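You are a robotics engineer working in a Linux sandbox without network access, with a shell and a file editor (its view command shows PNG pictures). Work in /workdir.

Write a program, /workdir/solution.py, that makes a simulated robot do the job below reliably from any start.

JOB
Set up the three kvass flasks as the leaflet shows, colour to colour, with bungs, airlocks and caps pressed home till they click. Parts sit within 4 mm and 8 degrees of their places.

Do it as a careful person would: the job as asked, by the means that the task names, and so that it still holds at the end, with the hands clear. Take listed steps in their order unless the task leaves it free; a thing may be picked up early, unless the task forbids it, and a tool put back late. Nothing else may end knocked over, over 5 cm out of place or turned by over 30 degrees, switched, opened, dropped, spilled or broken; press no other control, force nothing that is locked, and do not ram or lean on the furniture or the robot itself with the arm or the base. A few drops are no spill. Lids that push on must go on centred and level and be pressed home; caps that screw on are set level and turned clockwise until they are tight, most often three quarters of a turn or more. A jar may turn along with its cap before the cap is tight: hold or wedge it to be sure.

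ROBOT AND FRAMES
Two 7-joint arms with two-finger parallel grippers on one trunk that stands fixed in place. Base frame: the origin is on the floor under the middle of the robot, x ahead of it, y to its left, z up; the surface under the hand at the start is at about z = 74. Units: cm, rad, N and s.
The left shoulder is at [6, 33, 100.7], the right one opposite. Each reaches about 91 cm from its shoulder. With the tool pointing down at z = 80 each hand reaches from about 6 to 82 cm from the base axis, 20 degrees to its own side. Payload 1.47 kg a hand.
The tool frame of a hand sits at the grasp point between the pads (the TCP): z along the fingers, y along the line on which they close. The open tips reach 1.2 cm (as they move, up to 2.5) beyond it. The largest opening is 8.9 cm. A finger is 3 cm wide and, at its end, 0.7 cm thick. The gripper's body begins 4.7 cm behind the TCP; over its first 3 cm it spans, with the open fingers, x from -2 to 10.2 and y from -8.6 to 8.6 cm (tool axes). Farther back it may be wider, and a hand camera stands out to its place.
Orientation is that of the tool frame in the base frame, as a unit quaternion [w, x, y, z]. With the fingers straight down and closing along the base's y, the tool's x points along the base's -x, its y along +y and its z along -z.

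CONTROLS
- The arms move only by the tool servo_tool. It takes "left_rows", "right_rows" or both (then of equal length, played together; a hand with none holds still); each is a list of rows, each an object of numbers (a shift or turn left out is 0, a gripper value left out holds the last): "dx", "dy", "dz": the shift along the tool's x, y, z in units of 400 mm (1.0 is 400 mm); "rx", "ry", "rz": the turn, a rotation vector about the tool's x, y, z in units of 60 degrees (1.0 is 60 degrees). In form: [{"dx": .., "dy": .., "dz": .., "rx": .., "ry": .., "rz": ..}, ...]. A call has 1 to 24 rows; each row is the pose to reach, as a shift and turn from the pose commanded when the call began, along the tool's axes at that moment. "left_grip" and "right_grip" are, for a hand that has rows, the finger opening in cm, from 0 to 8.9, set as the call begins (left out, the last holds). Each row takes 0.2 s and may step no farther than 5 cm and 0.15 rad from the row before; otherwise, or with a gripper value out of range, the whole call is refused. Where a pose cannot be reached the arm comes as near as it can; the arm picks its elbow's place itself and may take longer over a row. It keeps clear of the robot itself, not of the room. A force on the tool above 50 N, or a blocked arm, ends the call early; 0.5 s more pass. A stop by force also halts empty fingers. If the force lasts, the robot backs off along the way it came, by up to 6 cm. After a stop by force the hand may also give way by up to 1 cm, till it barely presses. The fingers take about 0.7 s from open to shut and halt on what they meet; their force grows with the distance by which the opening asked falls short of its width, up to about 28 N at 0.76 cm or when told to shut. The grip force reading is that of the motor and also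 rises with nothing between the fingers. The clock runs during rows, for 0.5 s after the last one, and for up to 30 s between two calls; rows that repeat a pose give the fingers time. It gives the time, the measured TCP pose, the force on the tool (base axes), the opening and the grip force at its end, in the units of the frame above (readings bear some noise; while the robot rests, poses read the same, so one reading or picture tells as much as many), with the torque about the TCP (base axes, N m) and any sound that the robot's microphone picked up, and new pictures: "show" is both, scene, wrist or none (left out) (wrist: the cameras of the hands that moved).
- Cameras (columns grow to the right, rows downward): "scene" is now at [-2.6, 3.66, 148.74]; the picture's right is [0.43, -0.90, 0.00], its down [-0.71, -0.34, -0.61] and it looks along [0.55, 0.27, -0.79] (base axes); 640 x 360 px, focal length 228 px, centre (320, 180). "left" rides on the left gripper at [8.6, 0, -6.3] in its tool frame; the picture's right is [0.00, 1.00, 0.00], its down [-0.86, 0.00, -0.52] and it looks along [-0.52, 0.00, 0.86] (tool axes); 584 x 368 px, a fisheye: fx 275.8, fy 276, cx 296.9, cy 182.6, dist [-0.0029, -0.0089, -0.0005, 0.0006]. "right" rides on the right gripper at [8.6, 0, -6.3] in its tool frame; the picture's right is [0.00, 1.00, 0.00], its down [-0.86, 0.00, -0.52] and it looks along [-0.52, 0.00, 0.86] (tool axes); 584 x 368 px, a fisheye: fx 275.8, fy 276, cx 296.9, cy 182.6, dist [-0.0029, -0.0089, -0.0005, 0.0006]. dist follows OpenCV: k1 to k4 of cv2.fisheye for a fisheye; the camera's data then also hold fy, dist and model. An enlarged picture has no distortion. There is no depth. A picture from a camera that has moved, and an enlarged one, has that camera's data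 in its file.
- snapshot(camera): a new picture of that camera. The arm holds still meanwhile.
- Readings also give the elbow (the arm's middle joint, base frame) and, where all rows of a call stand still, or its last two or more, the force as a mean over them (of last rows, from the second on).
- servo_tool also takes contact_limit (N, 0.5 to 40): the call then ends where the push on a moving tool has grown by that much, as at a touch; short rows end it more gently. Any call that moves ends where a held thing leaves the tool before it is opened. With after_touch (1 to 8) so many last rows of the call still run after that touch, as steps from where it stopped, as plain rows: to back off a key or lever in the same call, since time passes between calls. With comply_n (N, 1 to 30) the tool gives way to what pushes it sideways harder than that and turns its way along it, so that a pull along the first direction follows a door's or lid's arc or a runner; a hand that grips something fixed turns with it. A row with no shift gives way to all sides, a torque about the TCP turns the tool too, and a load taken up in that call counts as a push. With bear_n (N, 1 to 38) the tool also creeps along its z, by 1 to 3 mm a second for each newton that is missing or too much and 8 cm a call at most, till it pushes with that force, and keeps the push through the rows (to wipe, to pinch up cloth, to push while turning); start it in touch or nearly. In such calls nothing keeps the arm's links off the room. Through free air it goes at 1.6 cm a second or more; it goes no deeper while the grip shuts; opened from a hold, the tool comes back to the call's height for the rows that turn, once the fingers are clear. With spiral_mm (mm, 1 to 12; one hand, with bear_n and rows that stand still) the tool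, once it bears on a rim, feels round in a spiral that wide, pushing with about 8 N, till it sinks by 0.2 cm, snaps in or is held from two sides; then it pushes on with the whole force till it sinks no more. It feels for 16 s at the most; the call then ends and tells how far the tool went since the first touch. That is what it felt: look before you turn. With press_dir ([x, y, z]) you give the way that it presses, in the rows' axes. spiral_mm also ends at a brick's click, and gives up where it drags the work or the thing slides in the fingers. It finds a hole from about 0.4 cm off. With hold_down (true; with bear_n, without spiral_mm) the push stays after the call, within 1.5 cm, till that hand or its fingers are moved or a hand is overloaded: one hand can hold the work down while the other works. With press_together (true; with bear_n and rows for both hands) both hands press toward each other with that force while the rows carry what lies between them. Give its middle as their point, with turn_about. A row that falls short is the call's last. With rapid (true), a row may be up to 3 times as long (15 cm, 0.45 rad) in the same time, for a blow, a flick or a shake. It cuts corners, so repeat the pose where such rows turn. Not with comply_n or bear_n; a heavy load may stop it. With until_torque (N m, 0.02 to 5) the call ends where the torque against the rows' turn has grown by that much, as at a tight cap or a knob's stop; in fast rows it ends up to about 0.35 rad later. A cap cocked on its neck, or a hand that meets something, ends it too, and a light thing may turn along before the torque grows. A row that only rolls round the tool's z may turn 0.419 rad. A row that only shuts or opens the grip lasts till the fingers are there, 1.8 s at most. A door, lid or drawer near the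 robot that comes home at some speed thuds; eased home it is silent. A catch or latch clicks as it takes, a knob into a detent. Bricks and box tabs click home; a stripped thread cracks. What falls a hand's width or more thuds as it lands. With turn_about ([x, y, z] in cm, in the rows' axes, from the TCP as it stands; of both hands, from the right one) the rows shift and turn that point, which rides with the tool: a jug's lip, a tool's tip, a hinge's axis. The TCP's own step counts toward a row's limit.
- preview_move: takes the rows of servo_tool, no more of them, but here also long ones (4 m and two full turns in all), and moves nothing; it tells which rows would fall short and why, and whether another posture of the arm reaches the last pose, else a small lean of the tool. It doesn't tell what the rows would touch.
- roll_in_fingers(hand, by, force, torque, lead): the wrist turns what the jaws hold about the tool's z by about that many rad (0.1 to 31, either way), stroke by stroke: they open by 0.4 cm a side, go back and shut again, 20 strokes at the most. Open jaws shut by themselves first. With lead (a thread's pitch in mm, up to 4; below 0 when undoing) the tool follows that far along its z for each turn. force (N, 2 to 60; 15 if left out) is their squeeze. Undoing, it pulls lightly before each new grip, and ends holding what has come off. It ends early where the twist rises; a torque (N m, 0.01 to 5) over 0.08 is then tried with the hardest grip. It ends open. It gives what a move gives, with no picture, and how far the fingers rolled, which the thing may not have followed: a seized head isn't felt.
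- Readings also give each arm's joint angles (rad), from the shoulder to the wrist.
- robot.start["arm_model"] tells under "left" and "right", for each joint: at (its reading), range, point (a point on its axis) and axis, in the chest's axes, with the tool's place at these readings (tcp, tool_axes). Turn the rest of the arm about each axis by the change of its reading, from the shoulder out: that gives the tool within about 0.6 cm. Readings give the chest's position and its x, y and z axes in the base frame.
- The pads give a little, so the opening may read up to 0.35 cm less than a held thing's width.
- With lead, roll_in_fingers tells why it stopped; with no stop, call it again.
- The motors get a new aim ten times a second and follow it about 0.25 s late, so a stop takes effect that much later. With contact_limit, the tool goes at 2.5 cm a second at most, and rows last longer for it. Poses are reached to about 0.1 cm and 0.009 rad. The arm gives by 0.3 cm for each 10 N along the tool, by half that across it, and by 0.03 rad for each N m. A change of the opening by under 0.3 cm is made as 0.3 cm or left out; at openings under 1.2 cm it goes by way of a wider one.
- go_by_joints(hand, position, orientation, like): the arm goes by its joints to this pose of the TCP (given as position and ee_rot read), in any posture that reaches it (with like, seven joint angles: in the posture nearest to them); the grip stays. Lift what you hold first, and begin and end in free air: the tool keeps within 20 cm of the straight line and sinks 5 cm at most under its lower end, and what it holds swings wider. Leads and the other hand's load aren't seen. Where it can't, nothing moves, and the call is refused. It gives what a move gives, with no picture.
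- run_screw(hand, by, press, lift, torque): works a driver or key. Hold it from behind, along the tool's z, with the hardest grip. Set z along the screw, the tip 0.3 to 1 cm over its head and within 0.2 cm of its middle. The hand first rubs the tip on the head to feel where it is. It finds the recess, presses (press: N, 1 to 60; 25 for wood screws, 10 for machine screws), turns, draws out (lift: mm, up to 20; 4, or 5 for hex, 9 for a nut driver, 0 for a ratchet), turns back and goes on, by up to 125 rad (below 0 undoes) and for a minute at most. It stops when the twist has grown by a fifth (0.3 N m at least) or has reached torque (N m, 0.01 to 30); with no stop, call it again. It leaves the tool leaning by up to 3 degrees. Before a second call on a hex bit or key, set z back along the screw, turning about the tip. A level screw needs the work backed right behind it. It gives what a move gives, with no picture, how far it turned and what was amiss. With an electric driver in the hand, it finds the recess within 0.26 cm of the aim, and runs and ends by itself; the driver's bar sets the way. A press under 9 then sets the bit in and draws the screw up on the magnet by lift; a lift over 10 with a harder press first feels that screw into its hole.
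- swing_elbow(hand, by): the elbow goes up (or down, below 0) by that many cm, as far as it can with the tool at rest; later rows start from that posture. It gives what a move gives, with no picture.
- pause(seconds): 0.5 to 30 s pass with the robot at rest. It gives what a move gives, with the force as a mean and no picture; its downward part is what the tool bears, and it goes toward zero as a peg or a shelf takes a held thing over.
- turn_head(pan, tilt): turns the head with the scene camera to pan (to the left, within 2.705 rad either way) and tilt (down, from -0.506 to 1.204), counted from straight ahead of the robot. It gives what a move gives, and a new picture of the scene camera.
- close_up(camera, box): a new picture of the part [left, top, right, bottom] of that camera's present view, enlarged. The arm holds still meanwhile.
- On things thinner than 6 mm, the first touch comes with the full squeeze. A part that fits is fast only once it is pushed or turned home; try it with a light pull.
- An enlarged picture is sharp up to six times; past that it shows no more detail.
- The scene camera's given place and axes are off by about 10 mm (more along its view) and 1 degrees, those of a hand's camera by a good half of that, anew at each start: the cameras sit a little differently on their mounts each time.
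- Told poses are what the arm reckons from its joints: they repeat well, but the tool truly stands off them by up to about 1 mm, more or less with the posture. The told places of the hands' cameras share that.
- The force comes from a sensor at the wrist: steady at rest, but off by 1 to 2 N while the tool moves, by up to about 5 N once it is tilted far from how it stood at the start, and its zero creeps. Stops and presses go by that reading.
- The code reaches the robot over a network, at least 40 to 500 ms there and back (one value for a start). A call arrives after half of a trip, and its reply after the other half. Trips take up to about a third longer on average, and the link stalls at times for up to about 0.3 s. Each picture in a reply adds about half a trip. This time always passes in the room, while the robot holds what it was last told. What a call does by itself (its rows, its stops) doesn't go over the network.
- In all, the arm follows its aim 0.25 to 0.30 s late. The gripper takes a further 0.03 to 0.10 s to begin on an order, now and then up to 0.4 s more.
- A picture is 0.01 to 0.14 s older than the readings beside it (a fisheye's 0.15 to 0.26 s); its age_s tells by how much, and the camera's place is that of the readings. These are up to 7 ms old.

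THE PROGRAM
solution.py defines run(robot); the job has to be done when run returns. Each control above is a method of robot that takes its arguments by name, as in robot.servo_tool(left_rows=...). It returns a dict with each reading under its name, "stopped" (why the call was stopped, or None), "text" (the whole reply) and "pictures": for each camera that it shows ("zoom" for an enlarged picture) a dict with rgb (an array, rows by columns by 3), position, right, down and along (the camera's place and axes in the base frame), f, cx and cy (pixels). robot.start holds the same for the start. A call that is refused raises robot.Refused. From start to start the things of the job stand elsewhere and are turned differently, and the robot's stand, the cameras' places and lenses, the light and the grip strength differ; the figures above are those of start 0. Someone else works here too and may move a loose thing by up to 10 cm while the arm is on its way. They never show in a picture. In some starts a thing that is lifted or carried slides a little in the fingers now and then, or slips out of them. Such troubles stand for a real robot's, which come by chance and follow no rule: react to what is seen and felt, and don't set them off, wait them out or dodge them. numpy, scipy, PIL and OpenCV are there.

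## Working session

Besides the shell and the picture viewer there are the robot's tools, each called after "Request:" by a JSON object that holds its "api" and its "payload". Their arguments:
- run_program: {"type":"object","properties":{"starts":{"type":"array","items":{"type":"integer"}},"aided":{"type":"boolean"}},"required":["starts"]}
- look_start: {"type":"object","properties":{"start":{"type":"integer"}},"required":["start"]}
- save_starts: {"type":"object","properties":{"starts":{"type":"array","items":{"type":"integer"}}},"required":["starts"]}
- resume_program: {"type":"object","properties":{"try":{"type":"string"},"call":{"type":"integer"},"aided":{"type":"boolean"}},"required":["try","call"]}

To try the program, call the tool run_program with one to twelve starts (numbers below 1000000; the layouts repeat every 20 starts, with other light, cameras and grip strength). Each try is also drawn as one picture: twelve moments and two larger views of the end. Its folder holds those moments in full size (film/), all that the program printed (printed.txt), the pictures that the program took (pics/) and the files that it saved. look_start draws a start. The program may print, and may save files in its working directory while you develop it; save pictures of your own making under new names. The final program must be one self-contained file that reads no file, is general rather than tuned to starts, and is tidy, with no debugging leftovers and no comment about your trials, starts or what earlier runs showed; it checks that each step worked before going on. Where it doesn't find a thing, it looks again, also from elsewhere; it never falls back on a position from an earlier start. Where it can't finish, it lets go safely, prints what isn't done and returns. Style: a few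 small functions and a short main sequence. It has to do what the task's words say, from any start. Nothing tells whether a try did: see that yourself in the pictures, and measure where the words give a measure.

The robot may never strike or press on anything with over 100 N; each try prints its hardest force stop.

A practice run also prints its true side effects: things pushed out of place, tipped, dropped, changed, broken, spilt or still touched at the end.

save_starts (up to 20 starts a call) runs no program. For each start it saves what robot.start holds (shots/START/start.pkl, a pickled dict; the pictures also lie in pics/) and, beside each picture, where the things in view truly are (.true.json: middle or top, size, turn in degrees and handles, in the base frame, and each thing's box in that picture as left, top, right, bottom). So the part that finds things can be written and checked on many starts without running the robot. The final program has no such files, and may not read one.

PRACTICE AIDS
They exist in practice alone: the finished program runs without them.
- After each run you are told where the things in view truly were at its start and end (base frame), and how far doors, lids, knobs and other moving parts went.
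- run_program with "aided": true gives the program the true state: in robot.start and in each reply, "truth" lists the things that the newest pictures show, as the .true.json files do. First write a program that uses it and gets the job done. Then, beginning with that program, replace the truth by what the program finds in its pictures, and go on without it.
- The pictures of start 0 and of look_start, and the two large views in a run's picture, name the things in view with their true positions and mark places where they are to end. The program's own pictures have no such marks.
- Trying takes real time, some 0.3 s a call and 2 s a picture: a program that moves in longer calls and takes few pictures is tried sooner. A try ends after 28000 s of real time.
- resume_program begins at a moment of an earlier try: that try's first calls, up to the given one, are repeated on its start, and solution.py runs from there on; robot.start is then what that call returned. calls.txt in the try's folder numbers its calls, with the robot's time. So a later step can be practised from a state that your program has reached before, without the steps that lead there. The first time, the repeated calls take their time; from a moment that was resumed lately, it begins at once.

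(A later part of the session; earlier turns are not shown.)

```bash
cd /workdir && cat src/e_spot.py src/f_scene.py
```

```text
def spot_block(evidence, plan, size):
    """The foot and yaw of the rectangle that best covers the evidence, with none round it."""
    found = []
    x, y = np.mgrid[-160:161, -160:161][::-1] / GRID_SCALE
    for yaw in np.arange(-12, 12.1, 1.5):
        c, s, _ = heading(yaw)
        beyond = np.maximum(abs(x * c + y * s) - size[0] / 2, abs(y * c - x * s) - size[1] / 2)
        stencil = np.float32(-np.sign(beyond) * (abs(beyond) < 2))
        _, score, _, cell = cv2.minMaxLoc(cv2.filter2D(evidence, -1, stencil / (stencil > 0).sum()))
        found.append((score, yaw, plan.place(np.array(cell))))
    return max(found, key=lambda f: f[0])


def spot_furniture(views, stand):
    """The leaflet and the wooden rack, as far as they are found."""
    plans = [Plan(view, stand.foot[2]) for view in views]
    table, paper = (np.max([cv2.blur(plan.tint(name), (3, 3)) for plan in plans], axis=0) for name in ("table", "white"))
    score, yaw, place = spot_block(paper * (1 - table) - table, plans[0], LEAFLET_SIZE)
    found = [Block(place, yaw, LEAFLET_SIZE, LEAFLET_LEAN)] if score > 0.4 else []
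    spot_furniture.sc = [score]
    plans = [Plan(view, stand.foot[2] + RACK_SIZE[2], stand.hulls()) for view in views]
    wood = sum(plan.tint("wood") for plan in plans) / np.maximum(sum(plan.seen for plan in plans), 1)
    score, yaw, place = spot_block(wood, plans[0], RACK_SIZE)
    spot_furniture.sc += [score]
    return found + [Block(place - RACK_SIZE[2] * UP, yaw, RACK_SIZE)] * (score > 0.4)


def resting(kind, colour, spot, axis):
    """A thing with its middle over a spot of the table, on which it rests."""
    shape = SHAPES[kind]
    lowest = min(z * axis[2] - r * np.hypot(axis[0], axis[1]) for z, r in shape.profile)
    foot = spot - axis * [1, 1, 0] * shape.height / 2 - lowest * UP
    return Thing(kind, colour, foot, axis, toppled=kind == "flask" and axis[2] < 0.5)


def on_table(thing, span):
    """The ways in which a thing can lie a little differently on the table."""
    if thing.kind == "airlock" and thing.upright:
        return twists(level(span), level(0.05))
    return twists(level(span), [0.2 * UP] * int(thing.lying))


def share_of_colour(view, thing):
    """How much of a thing's outline is filled with its colour."""
    if thing.kind == "flask":
        kind, colour = ("band", thing.colour) if thing.toppled else ("foam", "foam")
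        thing = Thing(kind, colour, thing.foot, thing.axis)
    mask = paint(view.size, [view.project(h) for h in thing.hulls()]) * view.clear_of([])
    return float((view.tint(thing.colour) * mask).sum() / max(mask.sum(), 1))


def spot_colour(plan, colour, guesses):
    """The things that explain the patches of one colour."""
    tint, bare, found = plan.tint(colour), plan.tint("table"), []
    left = np.uint8(cv2.morphologyEx(tint, cv2.MORPH_CLOSE, np.ones((9, 9))) > 0.5)
    for _ in range(12):
        _, radius, _, cell = cv2.minMaxLoc(cv2.distanceTransform(left, cv2.DIST_L2, 3))
        if radius < {"white": 0.6, "foam": 2.0}.get(colour, 0.9) * GRID_SCALE:
            break
        if radius > (2.2 if colour == "white" else 4.5) * GRID_SCALE:
            cv2.floodFill(left, None, cell, 0)
            continue
        sight = plan.place(np.array(cell)) - plan.eye
        placed = [g.moved(plan.eye + sight * (g.middle - plan.eye)[2] / sight[2] - g.middle)
                  for g in guesses(colour, plan.eye + sight)]
        matches = sorted(((*match(plan, tint, guess.hulls(), 2.5), guess) for guess in placed), key=lambda m: m[1])
        rivals = {(guess.kind, round(2 * guess.axis[2])): (guess.moved(shift), gain, filled) for shift, gain, filled, guess in matches
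                  if filled > 0.45 and gain > 0.75 * matches[-1][1]}
        cv2.circle(left, cell, int(radius + 3), 0, -1)
        if not rivals:
            continue
        fits = [(fit(plan.view, guess, on_table(guess, 0.5), plan.clear), gain, filled) for guess, gain, filled in rivals.values()]
        thing, _, filled = max(fits, key=lambda f: f[0].trust * f[1] ** 2)
        mask = paint(GRID_SIZE, [plan.cells(h) for h in thing.hulls()])
        border = cv2.dilate(mask, np.ones((13, 13))) > mask
        thing.trust *= float(filled * ramp(bare[border].sum() / max(plan.seen[border].sum(), 1), 0.05, 0.3))
        if thing.trust > 0.2:
            found.append(thing)
            left[border | (mask > 0)], tint[mask > 0] = 0, 0
    return found


def right_way_round(view, thing):
    """A hollow thing, turned end for end if the end that faces the camera says so: the open one is dark inside."""
    facing = thing.axis @ unit(view.eye - thing.middle)
    rings = thing.circles([(thing.shape.height * (facing > 0), k * thing.shape.radius) for k in (0.25, 0.8, 0.92)], 24)[0]
    light = sample(view.light, view.project(rings)).max(axis=2)
    darkness = np.median(light[1:].max(axis=0)) - np.median(light[0])
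    wrong = (facing > 0.4 and darkness > 0.25) or (facing < -0.4 and darkness < 0.08)
    return replace(thing, foot=thing.top, axis=-thing.axis) if wrong else thing


def spot_flasks(view, table, hulls):
    """Flasks are found by their foam; the band tells the colour, where it shows."""
    flasks, clear = [], view.clear_of([])
    for foam in spot_colour(Plan(view, table + 7.2, hulls), "foam", lambda *_: [Thing("foam", "foam", table * UP, UP)]):
        band = replace(foam, kind="band")
        points, out = band.circles([(4.3, 3.5), (4.8, 3.5), (5.3, 3.5)], 48)
        points = points[:, (out * unit(view.eye - points[1])).sum(axis=1) > 0.12].reshape(1, -1, 3)
        shares = [sample(view.tint(c) * clear, view.project(points)).mean() if points.size > 40 else 0 for c in COLOURS]
        flasks.append(replace(foam, kind="flask", colour=COLOURS[np.argmax(shares)] if max(shares) > 0.4 else "foam"))
    return flasks


def spot_toppled(view, table, colour, hulls):
    """A flask that lies on its side is found by its band; the neck is on the side where the foam shows."""
    plan, flasks = Plan(view, table + 5, hulls), []
    bands = [resting("band", colour, table * UP, heading(a)) for a in range(0, 180, 15)]
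    for band in spot_colour(plan, colour, lambda *_: bands):
        either = [Thing("flask", colour, band.at(4.75) - 4.75 * axis, axis, toppled=True) for axis in (band.axis, -band.axis)]
        flasks.append(max((fit(view, flask, on_table(flask, 0.5), plan.clear) for flask in either),
                          key=lambda t: t.trust + share_of_colour(view, Thing("foam", "foam", t.foot, t.axis))))
    return [flask for flask in flasks if flask.trust > 0.4]


# ---------------------------------------------------------------- what is known of the table

class Scene:
    def __init__(self, wells):
        self.stacks = {colour: [well] for colour, well in wells.items()}
        self.table = wells["red"].foot[2] - STAND_SIZE[2]
        self.furniture, self.loose, self.unclicked = [], [], []
        self.fallen, self.failed = set(), []  # sorts that may lie any way up; grasps that went wrong

    @property
    def stand(self):
        wells = [stack[0].foot for stack in self.stacks.values()]
        a, b = max(itertools.combinations(wells, 2), key=lambda pair: apart(*pair))
        return Block((a + b) / 2 - STAND_SIZE[2] * UP, azimuth(a - b) + 90, STAND_SIZE)

    @property
    def placed(self):
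        return [thing for stack in self.stacks.values() for thing in stack[1:]]

    def lacking(self, colour):
        """The steps that are still to be done for the flask of that colour."""
        return STEPS[len(self.stacks[colour]) - 1:]

    def obstacles(self, *but):
        return [o for o in [self.stand, *self.furniture, *self.placed, *self.loose] if o not in but]

    def seat(self, kind, colour):
        """The part as it is to sit on the stack of that colour."""
        base = self.stacks[colour][min(STEPS.index(kind), STEPS.index("bell"))]
        return Thing(kind, "white" if kind == "bell" else colour, base.at(SHAPES[kind].seat), UP)

    def guesses(self, colour, near):
        """What a patch of that colour near a point may be."""
        spot, found = self.table * UP, []
        for kind in ("bell",) if colour == "white" else ("bung", "airlock", "cap"):
            lying = [heading(a, rise) for a in range(0, 360, 15) for rise in SHAPES[kind].rises]
            axes = lying if kind == "airlock" else [UP, -UP, *lying] if (kind, colour) in self.fallen else [UP]
            found += [resting(kind, colour, spot, axis) for axis in axes]
        if colour != "white" and any(not f.lean and f.distance(near) < 7 for f in self.furniture):
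            found.append(Thing("airlock", colour, spot + IN_RACK * UP, UP))
        return found

    def spot(self, view, fitted=()):
        """The loose things that a picture shows, along with those already fitted to it."""
        sheets = [replace(f, size=np.add(f.size, [3, 3, 2])).hulls()[0][:4] for f in self.furniture if f.lean]
        hulls = sheets + [h for o in [self.stand, *self.placed] for h in o.hulls()]
        flasks = spot_flasks(view, self.table, hulls)
        flasks += [t for c in COLOURS if ("flask", c) in self.fallen and self.wanted("flask", c)
                   for t in spot_toppled(view, self.table, c, hulls)]
        known = [t for t in self.loose if t.kind == "flask"]
        plan = Plan(view, self.table + 1.8, hulls + [h for flask in flasks + known for h in flask.hulls()])
        parts = [thing for colour in (*COLOURS, "white") for thing in spot_colour(plan, colour, self.guesses)]
        return [right_way_round(view, t) if t.kind in ("bell", "cap") and (t.kind, t.colour) in self.fallen else t
                for t in [*flasks, *parts, *fitted]]

    def wanted(self, kind, colour):
        """How many such things there should still be on the table."""
        return (3 if kind == "bell" else 1) - sum((t.kind, t.colour) == (kind, colour) for t in self.placed)

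    def learn(self, sightings):
        """Takes in sightings; where they contradict one another or what was known, the best supported ones hold."""
        def support(thing):
            agreeing = sum(t.trust for t in sightings if same(t, thing) and coincide(t, thing))
            return agreeing + thing.trust * (1.6 if thing in self.loose else 1)

        for thing in sightings:
            for known in self.loose:
                if thing.colour == "foam" and known.kind == "flask" and apart(known.foot, thing.foot) < 1.5:
                    thing.colour = known.colour
        kept = []
        for thing in sorted(sightings + self.loose, key=lambda t: (t.colour == "foam", -support(t))):
            room = all(apart(t.middle, thing.middle) > 0.6 * (t.shape.radius + thing.shape.radius) for t in kept)
            spare = self.wanted(thing.kind, thing.colour) - sum(same(t, thing) for t in kept)
            if room and (spare > 0 or thing.colour == "foam"):
                kept.append(thing)
        self.loose = kept

    def before(self, thing, colour):
        """The scene as it will be if that thing is the last of its kind to go on, on the flask of that colour."""
        later, step = copy.copy(self), STEPS.index(thing.kind)
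        later.stacks = {c: stack[:1] for c, stack in self.stacks.items()}
        later.loose = [t for t in self.loose if STEPS.index(t.kind) >= step]
        for kind, c in itertools.product(STEPS[:step + 1], COLOURS):
            if (kind, c) != (thing.kind, colour):
                later.stacks[c].append(later.seat(kind, c))
        return later


def same(a, b):
    return (a.kind, a.colour) == (b.kind, b.colour)


def coincide(a, b):
    return apart(a.middle, b.middle) < 1.5 and a.axis @ b.axis > 0.95


# ---------------------------------------------------------------- keeping clear

# The forearm as balls: how far from the wrist towards the elbow, how far to the side, radius.
FOREARM = np.array([(0, 0, 6), (0, 6, 5.5), (6, 6, 5.5), (12, 3, 6.5), (18, 0, 6), (24, 0, 6)])


def hand_spheres(gap):
    """The hand as balls (x, y, z, radius) in the tool frame."""
    y, z = gap / 2, finger_tip(gap)
    finger = [(x, y + 0.35, z - back, 0.35) for x in (-1.15, -0.4, 0.4, 1.15) for back in (0.35, 1.0)]
    finger += [(x, y + 0.65, z - back, 0.65) for x in (-0.85, 0, 0.85) for back in (1.6, 2.5, 3.4)]
    finger += [(0, y + 0.9, z - 4.5, 1.4), (0, y + 2.3, z - 5.8, 1.5), (0, y + 3.5, z - 7.2, 1.7), (0, y + 3.3, z - 8.7, 1.7),
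               (0, 3, -7, 2.7), (0, 2, -11, 3.8)]
    middle = [(0, 0, -7, 2.5), (-4, 0, -10, 2.6), (6, 0, -10.3, 1.9), (8.2, 0, -7, 2.3), (9.9, 0, -7.6, 2.4),
              (0, 0, -15, 5), (0, 0, -20, 5), (0, 0, -25, 5.5), (0, 0, -29, 6)]
    return np.vstack([finger, np.multiply(finger, [1, -1, 1, 1]), middle])


def carried_spheres(held):
    """A thing that is given in the tool frame, as balls."""
    heights, radii = np.transpose(held.shape.profile)
    return np.array([[*held.at(z), 0.2 + radii[abs(heights - z) < 4].max()] for z in np.linspace(0.5, heights[-1] - 1, 4)])


def clearance(arm, poses, spheres, obstacles, table):
    """For each pose, the least distance of the balls and the forearm from the obstacles and the table."""
    places, turns = np.array([q.p for q in poses]), np.array([q.R for q in poses])
    points = places[:, None] + np.einsum("nij,kj->nki", turns, spheres[:, :3])
    wrists = arm.wrist(places, turns[:, :, 2])
    inward = unit(arm.shoulder + 15 * UP - wrists)
    forearm = wrists[:, None] + FOREARM[:, :2] @ np.stack([inward, unit(np.cross(turns[:, :, 2], inward))], axis=1)
    points, radii = np.hstack([points, forearm]), np.r_[spheres[:, 3], FOREARM[:, 2]]
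    gaps = [points[..., 2] - table + 0.8, *(o.distance(points) for o in obstacles)]
    return (np.minimum.reduce(gaps) - radii).min(axis=1)


def blocked(eyes, point, obstacles):
    """For each eye, whether something stands in its line of sight to a point."""
    rays = point + (np.array(eyes) - point)[:, None] * np.linspace(0.1, 1, 16)[:, None]
    return np.minimum.reduce([o.distance(rays) for o in obstacles]).min(axis=1) < 0.7


def bends(poses):
    """Of a row of poses, the first, the last and those at which it bends."""
    ways = unit(np.diff([[*q.p, q.yaw / 3, q.pitch / 3] for q in poses], axis=0))
    return [poses[0], *itertools.compress(poses[1:], np.linalg.norm(np.diff(ways, axis=0), axis=1) > 0.08), poses[-1]]


def route(arm, scene, start, goal, held=None, other_way=False):
    """Poses that lead up, across and down again, just high enough to pass everything.

    A hand that slants far is turned with its fingers straight down, so that the wrist doesn't flip over.
    """
    spheres = np.vstack([hand_spheres(arm.gap), carried_spheres(held)]) if held else hand_spheres(arm.gap)
    if apart(start.p, goal.p) < 2 and abs(start.yaw - goal.yaw) + abs(start.pitch - goal.pitch) < 10:
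        return [goal]
    plumb = (max(abs(start.pitch), abs(goal.pitch)) > 35 and abs(start.yaw - goal.yaw) > 40) != other_way
    flat = [start]
    for stop in [replace(start, pitch=0), replace(goal, pitch=0)] * int(plumb) + [goal]:
        flat += flat[-1].towards(stop.at_height(start.p[2]), 5, 15)
    lowest, best = max(start.p[2], goal.p[2], 0 if held else scene.table + 17), None
    for z in np.arange(lowest, max(lowest + 1, scene.table + 42), 3):
        across = [arm.within_reach(q.at_height(z)) for q in flat]
        room = clearance(arm, across, spheres, scene.obstacles(), scene.table).min()
        if best is None or room > best[0] + 0.3:
            best = room, across
        if room > 1.5:
            break
    return [*bends(best[1]), goal]


# ---------------------------------------------------------------- choosing how to take and set down a thing

HOVER = 10.0


def into_hand(thing, p, R):
    return replace(thing, foot=(thing.foot - p) @ R, axis=thing.axis @ R)


def out_of_hand(held, p, R):
    return replace(held, foot=p + R @ held.foot, axis=R @ held.axis)


def opening(thing):
    return min(OPEN, thing.shape.width + (2.0 if thing.kind == "flask" else 1.2))


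def grasp_pose(thing, station, yaw, pitch, table):
    """The jaws round a thing, as deep as the table lets them go; if that is too little, they reach on past it."""
    point, tilt, fingers = thing.at(station), np.radians(abs(pitch)), attitude(yaw, pitch)[:, 2]
    depth = min(thing.shape.depth, (point[2] - table - 0.35 - 1.3 * np.sin(tilt)) / np.cos(tilt))
    along = fingers * [1, 1, 0] * max(0.3 - depth, 0) / max(np.sin(tilt) ** 2, 0.1)
    return Pose(point + along + fingers * (depth - finger_tip(thing.shape.width)), yaw, pitch)


def follow(grasp, old, new):
    """The same grasp of a thing that lies a little differently."""
    turn = wrap(azimuth(new.axis) - azimuth(old.axis)) * old.lying
    offset = Rotation.from_euler("z", turn, degrees=True).apply(grasp.p - old.at(old.shape.station))
    return Pose(new.at(old.shape.station) + offset, grasp.yaw + turn, grasp.pitch)


def carry_pose(held, goal, yaw):
    """The pose that puts the held thing where the goal is."""
    pitch = np.degrees(np.arctan2(-held.axis[0], -held.axis[2]) - np.arctan2(goal.axis @ heading(yaw), goal.axis[2]))
    return Pose(goal.foot - attitude(yaw, pitch) @ held.foot, yaw, wrap(pitch))


def strain(arm, pose):
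    """A price for stretching the arm, straightening the wrist or winding it near its stops."""
    stretch, winding = max(arm.stretch(pose), arm.stretch(pose.shifted(HOVER * UP))), arm.winding(pose)
    return (1.5 * ramp(stretch, REACH - 5, REACH) + 99 * (stretch > REACH + 0.8) + 99 * (abs(pose.pitch) > 80)
            + 2 * ramp(abs(winding - 180), 150, 180) + 0.003 * abs(winding - 70) + 2 * ramp(stretch, 28, 18)
            + 2.5 * arm.straightness(pose))


def prices(arm, scene, poses, thing, obstacles):
    """A price for each pose at which the jaws are to open or shut on a thing."""
    spheres = np.vstack([hand_spheres(opening(thing)), hand_spheres(thing.shape.width)])
    room = clearance(arm, poses, spheres, obstacles, scene.table)
    eyes = [q.p + q.R @ CAMERA_PLACE for q in poses]
    unseen = blocked(eyes, thing.middle, obstacles) * 1.0 + blocked(eyes + HOVER * UP, thing.middle, obstacles)
    return 6 * ramp(room, 1.0, 0) ** 2 + 40 * np.maximum(-room, 0) + 1.5 * unseen + [strain(arm, q) for q in poses]


def set_downs(arm, scene, held, goal, but):
    """(price, pose) for the ways of bringing a held thing to its goal, best first."""
    yaws = np.arange(0, 360, 15) if goal.upright else azimuth(goal.axis) + np.array([0, 180])
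    poses = [arm.wound(carry_pose(held, goal, yaw)) for yaw in yaws]
    under = [t for t in scene.placed if apart(t.foot, goal.foot) < 2]
    price = prices(arm, scene, poses, replace(goal, toppled=held.toppled), scene.obstacles(*but, *under))
    if under:
        price += 20 * np.maximum(0.5 - clearance(arm, poses[:1], hand_spheres(3)[-9:], under, scene.table), 0)
    return sorted(zip(price, poses), key=lambda way: way[0])


def grasps(arms, scene, thing, anywhere=False):
    """(price, arm, pose) for the best few grasps of each arm at each pitch; at its station or anywhere along it."""
    yaws = azimuth(thing.axis) + np.array([0, 180]) if thing.lying else np.arange(0, 360, 15)
    slides = np.arange(-1.5, 1.6, 0.3) if anywhere and thing.lying and thing.shape.height > 7 else [0]
    for arm, pitch in itertools.product(arms, (-55, -45, -30, -15, -8, 0, 8, 15, 25, 33)):
        poses = [arm.wound(grasp_pose(thing, thing.shape.station + slide, yaw, pitch, scene.table))
                 for slide in slides for yaw in yaws]
        price = prices(arm, scene, poses, thing, scene.obstacles(thing)) + np.repeat(np.abs(slides), len(yaws))
        price += [3 * sum(pose.near(other) for other in scene.failed) for pose in poses]
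        yield from ((price[i], arm, poses[i]) for i in np.argsort(price)[:2 if thing.lying else 3] if price[i] < 30)


@dataclass
class Way:
    """How an arm can take a thing to a place."""
    price: float
    arm: Arm
    thing: Thing
    grasp: Pose
    place: Thing
    put: Pose


def cheapest(ways):
    return sorted((way for way in ways if way.price < 30), key=lambda way: way.price)


def transfers(arms, scene, thing, place):
    """The ways of taking a thing straight to a place, best first."""
    ways = []
    for price, arm, grasp in grasps(arms, scene, thing, place.lying):
        put_price, put = set_downs(arm, scene, into_hand(thing, grasp.p, grasp.R), place, [thing])[0]
        slant = 45 if thing.kind == "airlock" or thing.toppled else 0
        awkward = 0.04 * abs(put.pitch - slant) * place.upright + 0.5 * arm.resting
        ways.append(Way(price + put_price + awkward, arm, thing, grasp, place, put))
    return cheapest(ways)


def free_spots(scene):
    """Places among the loose things that have the most room, best first."""
    middle = scene.stand.foot
    spots = middle + np.mgrid[-16:-7:2.0, -26:21:2.0, :1].reshape(3, -1).T
    room = np.minimum.reduce([o.distance(spots + UP) for o in scene.obstacles()])
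    chosen = []
    for spot in spots[np.argsort(0.08 * abs(spots[:, 1]) - np.minimum(room, 8))]:
        if all(apart(spot, other) > 7 for other in chosen):
            chosen.append(spot)
    return chosen[:3]


def detours(arms, scene, thing, goal, later):
    """The ways of laying a thing down so that it can be taken to its goal in the later scene."""
    axes = [heading(a) for a in range(-90, 91, 30)] * (not thing.upright) + [UP] * (thing.kind != "airlock")
    ways = []
    for spot, axis in itertools.product(free_spots(scene), axes):
        stop = resting(thing.kind, thing.colour, spot, axis)
        there = transfers(arms, scene, thing, stop)
        onward = there and transfers(arms, later, stop, goal)
        ways += [replace(way, price=way.price + onward[0].price + 3) for way in there[:2] if onward]
    return cheapest(ways)


def ways_to(arms, scene, things, goal):
    """The ways of getting one of the things to the goal: first the good direct ones, then the others and detours."""
    direct = cheapest(way for thing in things for way in transfers(arms, scene, thing, goal))
    good = [way for way in direct[:12] if way.price < 7]
    yield from good
    yield from cheapest(direct[len(good):] + [way for t in things[:2] for way in detours(arms, scene, t, goal, scene)])[:16]
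```

```bash
cd /workdir && cat src/g_act.py; cat dev/hook.py; cat dev/load.py; cat dev/mk.sh
```

```text
# ---------------------------------------------------------------- moving and looking

def open_route(arm, scene, goal, held):
    """A route to the goal on which the arm doesn't tie itself up, or None."""
    return next(filter(arm.reaches, (route(arm, scene, arm.pose, goal, held, other) for other in (False, True))), None)


def travel(arm, scene, goal, held=None, **options):
    """Over everything to the goal; by way of the resting place if there is no other way."""
    path = open_route(arm, scene, goal, held)
    if not path:
        withdraw(arm, scene, held)
        path = open_route(arm, scene, goal, held)
    if not (path and arm.move(*path, **options)):
        raise Trouble("the arm can't get there")


def withdraw(arm, scene, held=None):
    """Straight up out of whatever the hand is in, then to the resting place."""
    if not arm.resting:
        arm.move(*open_route(arm, scene, arm.rest, held) or [arm.within_reach(arm.pose.at_height(arm.rest.p[2]))])
        if not (arm.p[2] > arm.rest.p[2] - 8 and arm.unwind()) and not held:
            arm.move(*route(arm, scene, arm.pose, arm.rest))
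            arm.unwind()


def take_turn(arm, arms, scene):
    for other in arms:
        if other is not arm:
            withdraw(other, scene)


def rise(arm, height):
    """Takes the empty hand up and opens it, so that its camera sees well."""
    arm.move(arm.within_reach(arm.pose.at_height(height)))
    arm.set_jaws(OPEN)


def glance(arm, point, yaw, pitch, height, radius):
    """A picture from above everything that stands on the table."""
    goal = viewpoint(point, yaw * arm.side, pitch, height)
    arm.move(*[arm.within_reach(q) for q in arm.pose.towards(goal, 10, 20)])
    return arm.look(point, radius)


def overview(arm, middle, turn=0, outward=0):
    """Pictures of this arm's half of the table."""
    return [glance(arm, middle + [x, (y + outward) * arm.side, 0], yaw + turn, pitch, middle[2] + 35, 33)
            for x, y, yaw, pitch in ((-8, 10, 40, -15), (-4, 27, 80, -20), (16, 27, 30, 0))]


def find_stand(arm):
    for x, y, yaw in ((50, 8, 30), (45, 0, 70), (60, 20, 50), (40, 25, 30), (50, -15, 30)):
        view = glance(arm, np.array([x, y, TABLE]), yaw, -12, TABLE + 37, 36)
        wells = spot_wells(view, TABLE + STAND_SIZE[2])
        if wells:
            return Scene(wells), view
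    raise Trouble("the stand is nowhere to be seen")


def survey(arms):
    """Finds the stand, calibrates each hand's camera on it and maps the table."""
    for arm in arms:
        arm.move(arm.pose.at_height(arm.rest.p[2]), replace(arm.pose, p=arm.rest.p), grip=OPEN)
        arm.unwind()
    scene, first = find_stand(arms[0])
    middle, views, found = scene.stand.foot, [first], []
    for arm in arms:
        views += overview(arm, middle)
        for stances in (((140, -5), (90, -25), (25, 12)), ((60, 0), (120, -15), (30, -15))):
            views += [glance(arm, middle + 2 * UP, yaw, pitch, middle[2] + 31, 20) for yaw, pitch in stances]
            learn_table_colour(arm, views[-2], middle)
            wells = calibrate(arm, [view for view in views if view.arm is arm], TABLE + STAND_SIZE[2])
            if wells:
                found.append(wells)
                break
        else:
            raise Trouble(f"the {arm.name} camera can't make out the stand")
        arm.move(*[arm.within_reach(q) for q in arm.pose.towards(arm.rest, 10, 20)])
    scene = Scene({c: replace(found[0][c], foot=(found[0][c].foot + found[1][c].foot) / 2) for c in COLOURS})
    scene.furniture = spot_furniture(views, scene.stand)
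    scene.learn([flask for view in views for flask in spot_flasks(view, scene.table, scene.stand.hulls())])
    scene.learn([thing for view in views for thing in scene.spot(view)])
    return scene


def search(arms, scene, wanted):
    """The loose things like the wanted one; while there is none to trust, the hands look over the table from other sides."""
    rounds = (0, 0), (-15, 14), (45, 0), (100, 0)
    for (turn, outward), arm in itertools.product(rounds, sorted(arms, key=lambda a: a.resting)):
        if any(same(t, wanted) and t.trust for t in scene.loose):
            break
        if turn:
            scene.fallen.add((wanted.kind, wanted.colour))
        take_turn(arm, arms, scene)
        rise(arm, scene.table + 35)
        scene.learn([thing for view in overview(arm, scene.stand.foot, turn, outward) for thing in scene.spot(view)])
    return [t for t in scene.loose if same(t, wanted) and t.trust]


def unhidden(view, thing, others):
    """A mask of the picture without the fingers and the things that stand before the given one."""
    rim = thing.circles(thing.shape.profile, 8)[0].reshape(-1, 3)
    rays = rim[:, None] + (view.eye - rim)[:, None] * np.linspace(0.05, 1, 24)[:, None]
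    return view.clear_of([h for o in others if o.distance(rays).min() < 0 for h in o.hulls()])


# ---------------------------------------------------------------- taking a thing

def choose(arms, scene, ways):
    """The first of the ways that its arm can really go, or None."""
    for way in ways:
        arm = way.arm
        take_turn(arm, arms, scene)
        held = into_hand(way.thing, way.grasp.p, way.grasp.R)
        there = route(arm, scene, arm.pose, arm.within_reach(way.grasp.shifted(HOVER * UP)))
        onward = route(arm, scene, way.grasp.shifted(4 * UP), arm.within_reach(way.put.shifted(HOVER * UP)), held)
        if arm.reaches([*there, way.grasp, *onward, way.put]):
            return way
    for arm in arms:
        withdraw(arm, scene)
    return None


def look_again(arm, scene, thing):
    """The thing as it shows from just above it."""
    view = arm.look(thing.middle, 14)
    seen = fit(view, thing, on_table(thing, 0.6), unhidden(view, thing, scene.obstacles(thing)))
    scene.loose.remove(thing)
    scene.learn(scene.spot(view, [seen] * (seen.trust > 0.45)))
    for other in scene.loose:
        if same(other, thing) and coincide(other, thing):
            return other
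    raise Trouble("it isn't where it was")


def pick(arm, scene, known, grasp):
    """Takes a loose thing and lifts it; returns it as it lies in the tool frame."""
    travel(arm, scene, arm.within_reach(grasp.shifted(HOVER * UP)), grip=opening(known))
    thing = look_again(arm, scene, known)
    grasp = follow(grasp, known, thing)
    if prices(arm, scene, [grasp], thing, scene.obstacles(thing))[0] > 35:
        raise Trouble("something is in the way")
    arm.move(grasp.shifted((HOVER - 3) * UP))
    if not arm.move(grasp, step=1.0, contact_limit=6):
        arm.move(arm.pose.shifted(4 * UP))
        raise Trouble("the fingers met something")
    view = arm.look(thing.middle, thing.shape.height / 2 + 2.5)
    seen = fit(view, thing, on_table(thing, 0.4))
    seen = seen if seen.trust > max(thing.trust - 0.15, 0.3) else thing
    thing.trust = 0.0
    if share_of_colour(view, seen) < 0.4 or apart(seen.middle, thing.middle) > 0.5:
        raise Trouble("it is gone from between the fingers")
    if apart(seen.middle, thing.middle) > 0.12:
        arm.move(follow(grasp, thing, seen), contact_limit=6)
    arm.set_jaws(thing.shape.width + 0.3)
    arm.set_jaws(0)
    held = into_hand(seen, arm.p, arm.R)
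    if not -0.4 - 0.7 * thing.shape.soft < arm.gap - thing.shape.width < 0.35:
        arm.set_jaws(opening(thing))
        raise Trouble("the jaws didn't shut on it")
    scene.loose.remove(thing)
    arm.move(arm.pose.shifted(4 * UP))
    return replace(held, foot=held.foot * [1, 0, 1], axis=unit(held.axis * [1, 0, 1]))


def holds(arm, held):
    return 0.6 * held.shape.width < arm.gap < held.shape.width + 0.5


def check_hold(arm, held):
    if not holds(arm, held):
        raise Trouble("it slipped out of the fingers")


def measure_held(arm, held):
    """How the thing lies in the fingers: as before, unless a picture shows that it has slid."""
    view = arm.look(out_of_hand(held, arm.p, arm.R).at(0.55 * held.shape.height), held.shape.height / 2 + 2.5)
    check_hold(arm, held)
    x, y, z = view.R.T
    thing, clear = out_of_hand(held, view.p, view.R), view.clear_of([])
    view.squash = min(1.0, (arm.gap + 0.08) / held.shape.width) if held.shape.soft else 1.0
    best = fit(view, thing, twists([0.06 * x, 0.05 * y, 0.06 * z]), clear)
    for span, tilt in ((0.4, 0), (1.3, 0), (1.3, -0.2), (1.3, 0.2), (1.3, -0.4), (1.3, 0.4)):
        slid = fit(view, thing.moved(0, tilt * y), twists([span * x, 0.05 * y, span * z], [0.12 * y]), clear)
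        slid = fit(view, slid, twists([0.3 * x, 0.05 * y, 0.3 * z], [0.1 * y]), clear)
        slid.trust -= 0.05 + 0.12 * (np.linalg.norm(slid.foot - thing.foot) + np.linalg.norm(slid.top - thing.top))
        best = slid if slid.trust > max(best.trust, 0.33) else best
        if best.trust > 0.7:
            break
    view.squash = 1.0
    return into_hand(best, view.p, view.R) if best.trust > 0.3 else held


# ---------------------------------------------------------------- putting a thing in its place

def locate(view, thing, span, others):
    """Fits a thing whose height is known; the flatter the view, the more its size tells how far away it is."""
    seen = fit(view, thing, twists(level(span) + [0.15 * UP]), unhidden(view, thing, others))
    sight = unit(seen.middle - view.eye)
    foot = seen.foot + sight * (thing.foot - seen.foot)[2] * sight[2] / (sight[2] ** 2 + 0.12)
    return replace(seen, foot=np.r_[foot[:2], thing.foot[2]])


def measure_stack(arm, scene, colour, base, held):
    """Corrects the place of a stack by a picture of one of its parts, unless the held thing hides it."""
    view, stack = arm.look(base.at(0.7 * base.shape.height), 7), scene.stacks[colour]
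    others = [out_of_hand(held, arm.p, arm.R), *(o for o in scene.obstacles(*stack) if isinstance(o, Thing))]
    seen = locate(view, base, 0.5, others)
    shift = (seen.foot - base.foot) * (seen.trust > 0.33)
    for thing in stack[1:] or stack:
        thing.foot = thing.foot + shift


def press_home(arm):
    """Presses down harder and harder till it clicks, then eases off; tells whether it clicked."""
    start = arm.p[2]
    for force in (12, 20, 27, 33, 38):
        if "snap" in arm.sounds or start - arm.p[2] > 0.9:
            break
        arm.bear_down(force)
    arm.bear_down(1.5)
    return "snap" in arm.sounds


def let_go(arm, thing):
    arm.set_jaws(opening(thing))
    arm.move(arm.within_reach(arm.pose.shifted(7 * UP)))


def lower(arm, held, seated, entry, short):
    """Lowers a part till it is so far short of its seat; where it meets the rim, it feels for the opening."""
    nudges = [0 * UP] + [far * heading(a + 150 * far) for far in (0.17, 0.32) for a in (0, 180, 120, 300, 60, 240)]
    for nudge in nudges if held.kind == "flask" else nudges[:1]:
        goal = seated.shifted(nudge + short * UP)
        arm.move(seated.shifted(nudge + (entry + 0.5) * UP), settle=2)
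        arm.sounds = ""
        arm.move(goal, step=0.3, contact_limit=4)
        check_hold(arm, held)
        if held.kind in CLICKING and arm.p[2] - seated.p[2] > 0.5:
            arm.move(goal, step=0.2, contact_limit=9)
        if held.kind in CLICKING and arm.p[2] - seated.p[2] > 0.5:
            arm.bear_down(8, spiral_mm=4)
        if arm.p[2] - seated.p[2] < max(short, 0) + 0.5:
            return True
        arm.move(arm.pose.at_height(seated.p[2] + entry + 0.5))
    return False


def insert(arm, scene, held, colour, yaw):
    """Lines the held part up over its seat and lowers it in; returns how it then lies in the fingers."""
    stack = scene.stacks[colour]
    base = stack[min(STEPS.index(held.kind), STEPS.index("bell"))]
    entry = max(t.top[2] for t in stack) - scene.seat(held.kind, colour).foot[2]
    for _ in range(3):
        over = carry_pose(held, scene.seat(held.kind, colour), yaw).shifted((entry + 5.5) * UP)
        travel(arm, scene, arm.within_reach(over), held)
        held = measure_held(arm, held)
        measure_stack(arm, scene, colour, base, held)
        arm.move(carry_pose(held, scene.seat(held.kind, colour), yaw).shifted((entry + 1.0) * UP))
        held = measure_held(arm, held)
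        seated = carry_pose(held, scene.seat(held.kind, colour), yaw)
        fingers = seated.p[2] + min(s[:3] @ seated.R[2] - s[3] for s in hand_spheres(held.shape.width))
        if lower(arm, held, seated, entry, max(0, base.at(7.3)[2] - fingers) if held.kind == "bell" else -0.3):
            return held
    raise Trouble("it won't go in")


def press_with_tips(arms, scene, thing):
    """Presses a part that is already set in with the shut finger tips of the arm that is best placed for it."""
    ways = []
    for arm in arms:
        poses = [arm.wound(Pose(thing.top - attitude(yaw, pitch)[:, 2] * finger_tip(0), yaw, pitch))
                 for yaw in range(0, 360, 15) for pitch in (0, 10, 20)]
        room = clearance(arm, poses, hand_spheres(0), scene.obstacles(thing), scene.table)
        ways += [(strain(arm, q) + 0.1 * q.pitch + 9 * ramp(r, 0.6, 0) + arm.resting, arm, q) for q, r in zip(poses, room)]
    _, arm, on_top = min(ways, key=lambda way: way[0] + 3 * sum(way[2].near(other) for other in scene.failed))
    scene.failed.append(on_top)
    take_turn(arm, arms, scene)
    travel(arm, scene, on_top.shifted(3 * UP))
    arm.set_jaws(0)
    arm.sounds = ""
    arm.move(on_top.shifted(-0.6 * UP), step=0.4, contact_limit=4)
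    if press_home(arm):
        scene.unclicked.remove(thing)
    arm.move(arm.pose.shifted(4 * UP))
    arm.set_jaws(opening(thing))


def put_in_place(arm, scene, held, colour, yaw):
    held = insert(arm, scene, held, colour, yaw)
    clicked = held.kind not in CLICKING or ("snap" in arm.sounds if held.shape.soft else press_home(arm))
    let_go(arm, held)
    thing = scene.seat(held.kind, colour)
    view = arm.look(thing.middle, thing.shape.height / 2 + 3)
    seen = locate(view, thing, 0.3, scene.loose)
    seen = seen if seen.trust > 0.4 else thing
    if share_of_colour(view, seen) < 0.4:
        raise Trouble("it isn't in its place")
    scene.stacks[colour].append(seen)
    scene.unclicked += [seen] * (not clicked)


def lay_down(arm, scene, held, goal, yaw):
    """Sets the held thing on the table."""
    travel(arm, scene, carry_pose(held, goal, yaw).shifted(5 * UP), held)
    held = measure_held(arm, held)
    arm.move(carry_pose(held, goal, yaw).shifted(-0.1 * UP), step=0.4, contact_limit=4)
    let_go(arm, held)
    scene.loose.append(replace(goal, trust=0.6))


def recover(arm, scene, held):
    """After a mishap: lays down what the hand still holds, or else looks where it fell."""
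    scene.fallen.add((held.kind, held.colour))
    axes = [heading(a) for a in range(0, 360, 30)] if held.kind == "airlock" else [UP]
    for spot in free_spots(scene):
        goals = [resting(held.kind, held.colour, spot, axis) for axis in axes]
        (_, pose), goal = min(((set_downs(arm, scene, held, goal, [])[0], goal) for goal in goals), key=lambda w: w[0][0])
        if holds(arm, held):
            with contextlib.suppress(Trouble):
                return lay_down(arm, scene, held, goal, pose.yaw)
    if holds(arm, held):
        arm.move(arm.pose.at_height(scene.table), step=1.0, contact_limit=4)
        let_go(arm, held)
    below = np.r_[arm.p[:2], scene.table]
    rise(arm, scene.table + 31)
    views = [glance(arm, below, yaw, -12, scene.table + 31, 20) for yaw in (30, 110)]
    scene.learn([thing for view in views for thing in scene.spot(view)])


# ---------------------------------------------------------------- the job

def carry(scene, way, colour=None):
    """Takes a thing to the flask of that colour or, with no colour, to a place on the table."""
    held = None
    try:
        held = pick(way.arm, scene, way.thing, way.grasp)
        check_hold(way.arm, held)
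        if colour:
            put_in_place(way.arm, scene, held, colour, way.put.yaw)
        else:
            lay_down(way.arm, scene, held, way.place, way.put.yaw)
    except Trouble:
        scene.failed.append(way.grasp)
        if held:
            recover(way.arm, scene, held)
        raise


def ways_out(arms, scene):
    """The ways of moving the parts that the flasks would shut in to where they can be had."""
    for thing in [t for t in scene.loose if t.kind != "flask"]:
        colour = thing.colour if thing.colour in COLOURS else COLOURS[1]
        later = scene.before(thing, colour)
        if all(price > 3 for price, *_ in grasps(arms, later, thing)):
            yield from detours(arms, scene, thing, later.seat(thing.kind, colour), later)[:12]


def fetch_out(arms, scene):
    for _ in range(5):
        try:
            way = choose(arms, scene, ways_out(arms, scene))
            if not way:
                return
            carry(scene, way)
        except Trouble as trouble:
            print(f"Moving a part: {trouble}.")


def install(arms, scene, kind, colour):
    """Brings one part to its place, trying afresh after each mishap."""
    for _ in range(5):
        goal = scene.seat(kind, colour)
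        try:
            things = search(arms, scene, goal)
            if not things:
                return print(f"The {goal} is nowhere to be seen.")
            way = choose(arms, scene, ways_to(arms, scene, things, goal))
            if not way:
                for thing in things:
                    thing.trust = 0.0
                raise Trouble("there is no way to take it to its place")
            if way.place is goal:
                return carry(scene, way, colour)
            carry(scene, way)
        except Trouble as trouble:
            print(f"The {goal}: {trouble}.")


def click_home(arms, scene, thing):
    for _ in range(2):
        try:
            if thing in scene.unclicked:
                press_with_tips(arms, scene, thing)
        except Trouble as trouble:
            print(f"Pressing the {thing}: {trouble}.")


def report(scene):
    for colour in COLOURS:
        undone = [*scene.lacking(colour), *(f"no click from the {t.kind}" for t in scene.unclicked if t.colour == colour)]
        print(f"Not done for {colour}: {', '.join(undone)}." if undone else f"The {colour} flask is set up.")


def run(robot):
    arms = [Arm(robot, "left"), Arm(robot, "right")]
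    try:
        scene = survey(arms)
    except Trouble as trouble:
        return print(f"Nothing is done: {trouble}.")
    fetch_out(arms, scene)
    for kind, colour in itertools.product(STEPS, COLOURS * 2):
        if scene.lacking(colour)[:1] == (kind,):
            install(arms, scene, kind, colour)
        click_home(arms, scene, scene.stacks[colour][-1])
    for arm in arms:
        with contextlib.suppress(Trouble):
            withdraw(arm, scene)
    report(scene)


# ---- development trace
import pickle, traceback, time
_L=open('log.txt','w'); _REC=[]; _T={'now':[], 'clock':0, 'all':{}}
np.set_printoptions(precision=2,suppress=True,linewidth=200)
def _log(*a): print('%6.1f'%_T['clock'],*a,file=_L,flush=True)
def _name(t):
    n=t['name']; return ('white','bell') if 'bell' in n else (n.split()[0],n.split()[-1])
def _true(th):
    c=[t for t in _T['now'] if _name(t)[1]==('flask' if th.kind=='foam' else th.kind) and (th.colour in(_name(t)[0],'foam'))]
    return min(c,key=lambda t:np.linalg.norm(t['centre']-th.middle)) if c else None
def _cmp(th):
    t=_true(th)
    return f"{th} {th.middle} tilt {np.degrees(np.arccos(np.clip(th.axis[2],-1,1))):.1f} tr {th.trust:.2f}"+(f" ERR {th.middle-t['centre']} truetilt {t['tilt']}" if t else '')
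_View=View.__init__
def _vi(s,pic,arm):
    _View(s,pic,arm); s.n=len(_REC)
    _REC.append(dict(hand=arm.name,pic={**pic,'rgb':cv2.imencode('.webp',pic['rgb'][...,::-1],[cv2.IMWRITE_WEBP_QUALITY,101])[1]},p=arm.p,R=arm.R,gap=arm.gap,truth=_T['now'],clock=_T['clock'],mount=arm.mount,table_colour=arm.table_colour,fits=[],where=[f.name for f in traceback.extract_stack()][-5:-2]))
View.__init__=_vi
_fit=fit
def fit(view,thing,ways,clear=None):
    out=_fit(view,thing,ways,clear); who=traceback.extract_stack()[-2].name
    if who in('<listcomp>','locate'): who=traceback.extract_stack()[-3].name
    if who not in('spot_colour','spot_wells','calibrate','spot_fingers'):
        if who!='measure_held': _log(f'   v{view.n} {who}:',_cmp(out),'moved',out.middle-thing.middle)
        _REC[view.n]['fits'].append((who,dict(thing.__dict__),dict(out.__dict__),ways))
    return out
def _wrap(name,fmt):
    f=globals()[name]
    def g(*a,**k):
        t0=time.process_time()
        try: r=f(*a,**k)
        except Trouble as e: _log(name,'TROUBLE',e); raise
        _log(name,fmt(r,*a)); return r
    globals()[name]=g
_P=lambda q:f"{q.p} y{q.yaw:.0f} p{q.pitch:.0f}"
_wrap('choose',lambda r,*a:f"== {r.thing} {r.arm.name} grasp {_P(r.grasp)} put {_P(r.put)} price {r.price:.1f} {'' if r.place.foot[2]>75.2 and r.place.upright else 'DETOUR'}" if r else "None "+'; '.join(f"{t} {t.middle} {t.axis} {t.trust:.2f}" for t in a[1].loose if not any(np.linalg.norm(t.middle-k[1])<1 for k in _T['all'])))
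_wrap('calibrate',lambda r,a,*_:f"{a.name} {a.mount*[1,1,1,100,100,100]} rms {calibrate.res[:-6].std():.2f} n {len(calibrate.res)} {r and r['yellow'].foot}")
def _mh(r,arm,h):
    t=out_of_hand(r,arm.p,arm.R); return f"v{len(_REC)-1} {_cmp(t)} slid {r.middle-h.middle} {np.degrees(np.arccos(np.clip(r.axis@h.axis,-1,1))):.0f}deg gap {arm.gap}"
_wrap('measure_held',_mh)
def _sv(r,*a):
    _T['now']=list(_T['all'].values()); _T['furniture']=[dict(b.__dict__) for b in r.furniture]
    return f"{len(r.loose)} things, table {r.table:.2f} {[(b.foot,b.yaw) for b in r.furniture]} {np.array(spot_furniture.sc)}\n"+'\n'.join('       '+_cmp(t) for t in r.loose)
_wrap('survey',_sv)
for _n in('pick','insert','press_home','press_with_tips','lay_down','put_in_place','recover'): _wrap(_n,lambda r,*a:r if isinstance(r,bool) else '')
_run=run
def run(robot):
    class R:
        Refused=robot.Refused; start=robot.start
        def __getattr__(s,n):
            def call(**k):
                try: r=getattr(robot,n)(**k)
                except robot.Refused as e: _log('REFUSED',n,e); raise
                _T['clock']=r.get('clock',_T['clock'])
                if n=='close_up' and 'truth' in r:
                    _T['now']=r['truth']
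                    for t in r['truth']: _T['all'][t['name'],tuple(t['centre'])]=t
                ex=[l[:170] for l in r['text'].replace('; the commanded pose is now the measured one','').replace('the force on the tool changed by as much as was asked','touch').split('\n') if l and not l.startswith(('left_','right_','chest','head','clock','left joints','right joints'))]
                if n=='preview_move' and 'every row is in reach' not in r['text']: _log('  preview',traceback.extract_stack()[-3].name,[e[:130] for e in ex[-1:]])
                if n=='servo_tool':
                    h='left' if 'left_rows' in k else 'right'; o={a:b for a,b in k.items() if 'rows' not in a and a!='press_dir'}
                    if ex or r['stopped'] or 'bear_n' in o or 'contact_limit' in o or o.get(h+'_grip')==0:
                        _log('  ',h[0],o,np.array(r[h+'_position']),'F',r[h+'_force'],'gap',r[h+'_finger_gap'],'elbz',r[h+'_elbow'][2],ex)
                return r
            return call
    try: _run(R())
    except Exception: _log(traceback.format_exc()); print(traceback.format_exc()[-600:])
    finally: pickle.dump(dict(rec=_REC,furniture=_T.get('furniture')),open('rec.pkl','wb'))
import sys,types,glob
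sys.path.insert(0,'/workdir/dev')
from data import *
src=''.join(open(f).read() for f in sorted(glob.glob('/workdir/src/*.py')))
open('/workdir/dev/_all.py','w').write(src)
import _all as M
from _all import *
class FakeArm:
    def __init__(s,name): s.name=name; s.mount=np.zeros(6); s.table_colour=np.log([125.,130,134])
def mkviews(rec,arms=None):
    arms=arms or {h:FakeArm(h) for h in('left','right')}; out=[]
    for r in rec:
        a=arms[r['hand']]; a.p,a.R,a.gap=r['p'],r['R'],r['gap']; v=View(r['pic'],a); v.rgb=r['pic']['rgb']; out.append(v)
    return out,arms
def draw(v,things,crop=None,size=400,col=(0,255,0)):
    im=np.ascontiguousarray(v.rgb[...,::-1]); 
    if crop is not None:
        c=v.project(crop[0]); h=crop[1]*v.f/np.linalg.norm(crop[0]-v.eye); lo=c-h; k=size/(2*h)
    else: lo=np.zeros(2); k=size/im.shape[1]
    im=cv2.warpAffine(im,np.float32([[k,0,-lo[0]*k],[0,k,-lo[1]*k]]),(size,size),flags=cv2.INTER_CUBIC)
    for t in things:
        P=t.edges(v.eye)[0] if hasattr(t,'edges') else t
        for u in (v.project(P)-lo)*k:
            if abs(u).max()<5000: cv2.circle(im,(int(u[0]*16),int(u[1]*16)),14,col,-1,cv2.LINE_AA,4)
    return im
def sheet(ims,cols,path='/workdir/dev/m.png'):
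    ims=list(ims); ims+= [ims[0]*0]*(-len(ims)%cols)
    cv2.imwrite(path,np.vstack([np.hstack(ims[i:i+cols]) for i in range(0,len(ims),cols)]))
def label(im,s,y=12): cv2.putText(im,s,(3,y),0,.42,(255,0,255),1); return im
np.set_printoptions(precision=2,suppress=True,linewidth=170)
def runviews(path):
    d=pickle.load(open(path+'/rec.pkl','rb')); out=[]
    for r in d['rec']:
        a=FakeArm(r['hand']); a.p,a.R,a.gap=r['p'],r['R'],r['gap']
        last=[q for q in d['rec'] if q['hand']==r['hand']][-1]; a.mount,a.table_colour=last['mount'],last['table_colour']
        out.append(Lazy(r,a,len(out),path))
    return out
class Lazy:
    def __init__(s,r,a,n,path): s.r,s.a,s.n,s.path=r,a,n,path; s.fits=[(w,Thing(**{k:v for k,v in i.items() if k in('kind','colour','foot','axis','trust')}),Thing(**{k:v for k,v in o.items() if k in('kind','colour','foot','axis','trust')}),ways) for w,i,o,ways in r['fits']]
    def view(s):
        pic=dict(s.r['pic']); pic['rgb']=np.ascontiguousarray(cv2.imdecode(pic['rgb'],1)[...,::-1]); v=View(pic,s.a); v.rgb=pic['rgb']; v.n=s.n; v.truth=s.r['truth']; return v
def tname(t):
    n=t['name']; return ('white','bell') if 'bell' in n else (n.split()[0],n.split()[-1])
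def true_of(truth,th):
    c=[t for t in truth if tname(t)[1]==th.kind and th.colour in(tname(t)[0],'foam')]
    return min(c,key=lambda t:np.linalg.norm(t['centre']-th.middle)) if c else None
#!/bin/bash
cd /workdir; cat src/*.py > dev/_all.py
if [ "$1" = final ]; then cp dev/_all.py solution.py; else cat dev/_all.py dev/hook.py > solution.py; fi
python3 -m py_compile solution.py && wc -l dev/_all.py
python3 dev/names.py
```

```bash
cd /workdir && ls runs | tail -30; ls runs/027_start37; cat runs/027_start37/log.txt | tail -20; ls dev
```

```text
017_start4
018_start4
019_start4
020_start12
020_start13
020_start15
020_start16
020_start17
020_start18
020_start9
021_start0
021_start2
022_start2
023_start18
024_start2
024_start5
025_start2
026_start2
027_start23
027_start24
027_start26
027_start28
027_start29
027_start30
027_start31
027_start33
027_start35
027_start36
027_start37
027_start39
calls.txt
film
film.png
log.txt
pics
printed.txt
rec.pkl
solution.py
  62.4 Traceback (most recent call last):
  File "solution.py", line 1572, in run
    try: _run(R())
         ~~~~^^^^^
  File "solution.py", line 1493, in run
    scene = survey(arms)
  File "solution.py", line 1537, in g
    try: r=f(*a,**k)
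           ~^^^^^^^^
  File "solution.py", line 1157, in survey
    wells = calibrate(arm, [view for view in views if view.arm is arm], TABLE + STAND_SIZE[2])
  File "solution.py", line 1539, in g
    _log(name,fmt(r,*a)); return r
              ~~~^^^^^^
  File "solution.py", line 1543, in <lambda>
    _wrap('calibrate',lambda r,a,*_:f"{a.name} {a.mount*[1,1,1,100,100,100]} rms {calibrate.res[:-6].std():.2f} n {len(calibrate.res)} {r and r['yellow'].foot}")
                                                                                  ^^^^^^^^^^^^^
AttributeError: 'function' object has no attribute 'res'

_all.py
c1.py
cache_scene0.pkl
cache_scene1.pkl
cache_scene10.pkl
cache_scene11.pkl
cache_scene12.pkl
cache_scene13.pkl
cache_scene14.pkl
cache_scene15.pkl
cache_scene16.pkl
cache_scene17.pkl
cache_scene18.pkl
cache_scene19.pkl
cache_scene2.pkl
cache_scene3.pkl
cache_scene4.pkl
cache_scene5.pkl
cache_scene6.pkl
cache_scene7.pkl
cache_scene8.pkl
cache_scene9.pkl
cal.pkl
cal1.py
cal2.py
col.py
data.py
e1.py
e2.py
e3.py
e4.py
e5.py
e6.py
ed.py
exp_flip.py
exp_pre.py
exp_tangle.py
fk.py
flask.py
hook.py
layouts.png
load.py
m.png
m2.png
meas1.py
meas2.py
meas3.py
meas4.py
mk.sh
mont.py
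names.py
plan.py
resume_pre.py
scenes.png
show.py
spots.pkl
sum.py
t1.py
t10.py
t11.py
t2.py
t3.py
t4.py
t5.py
t6.py
t7.py
t8.py
t9.py
truth.py
v1.py
v2.py
v3.py
v4.py
xlib.py
```

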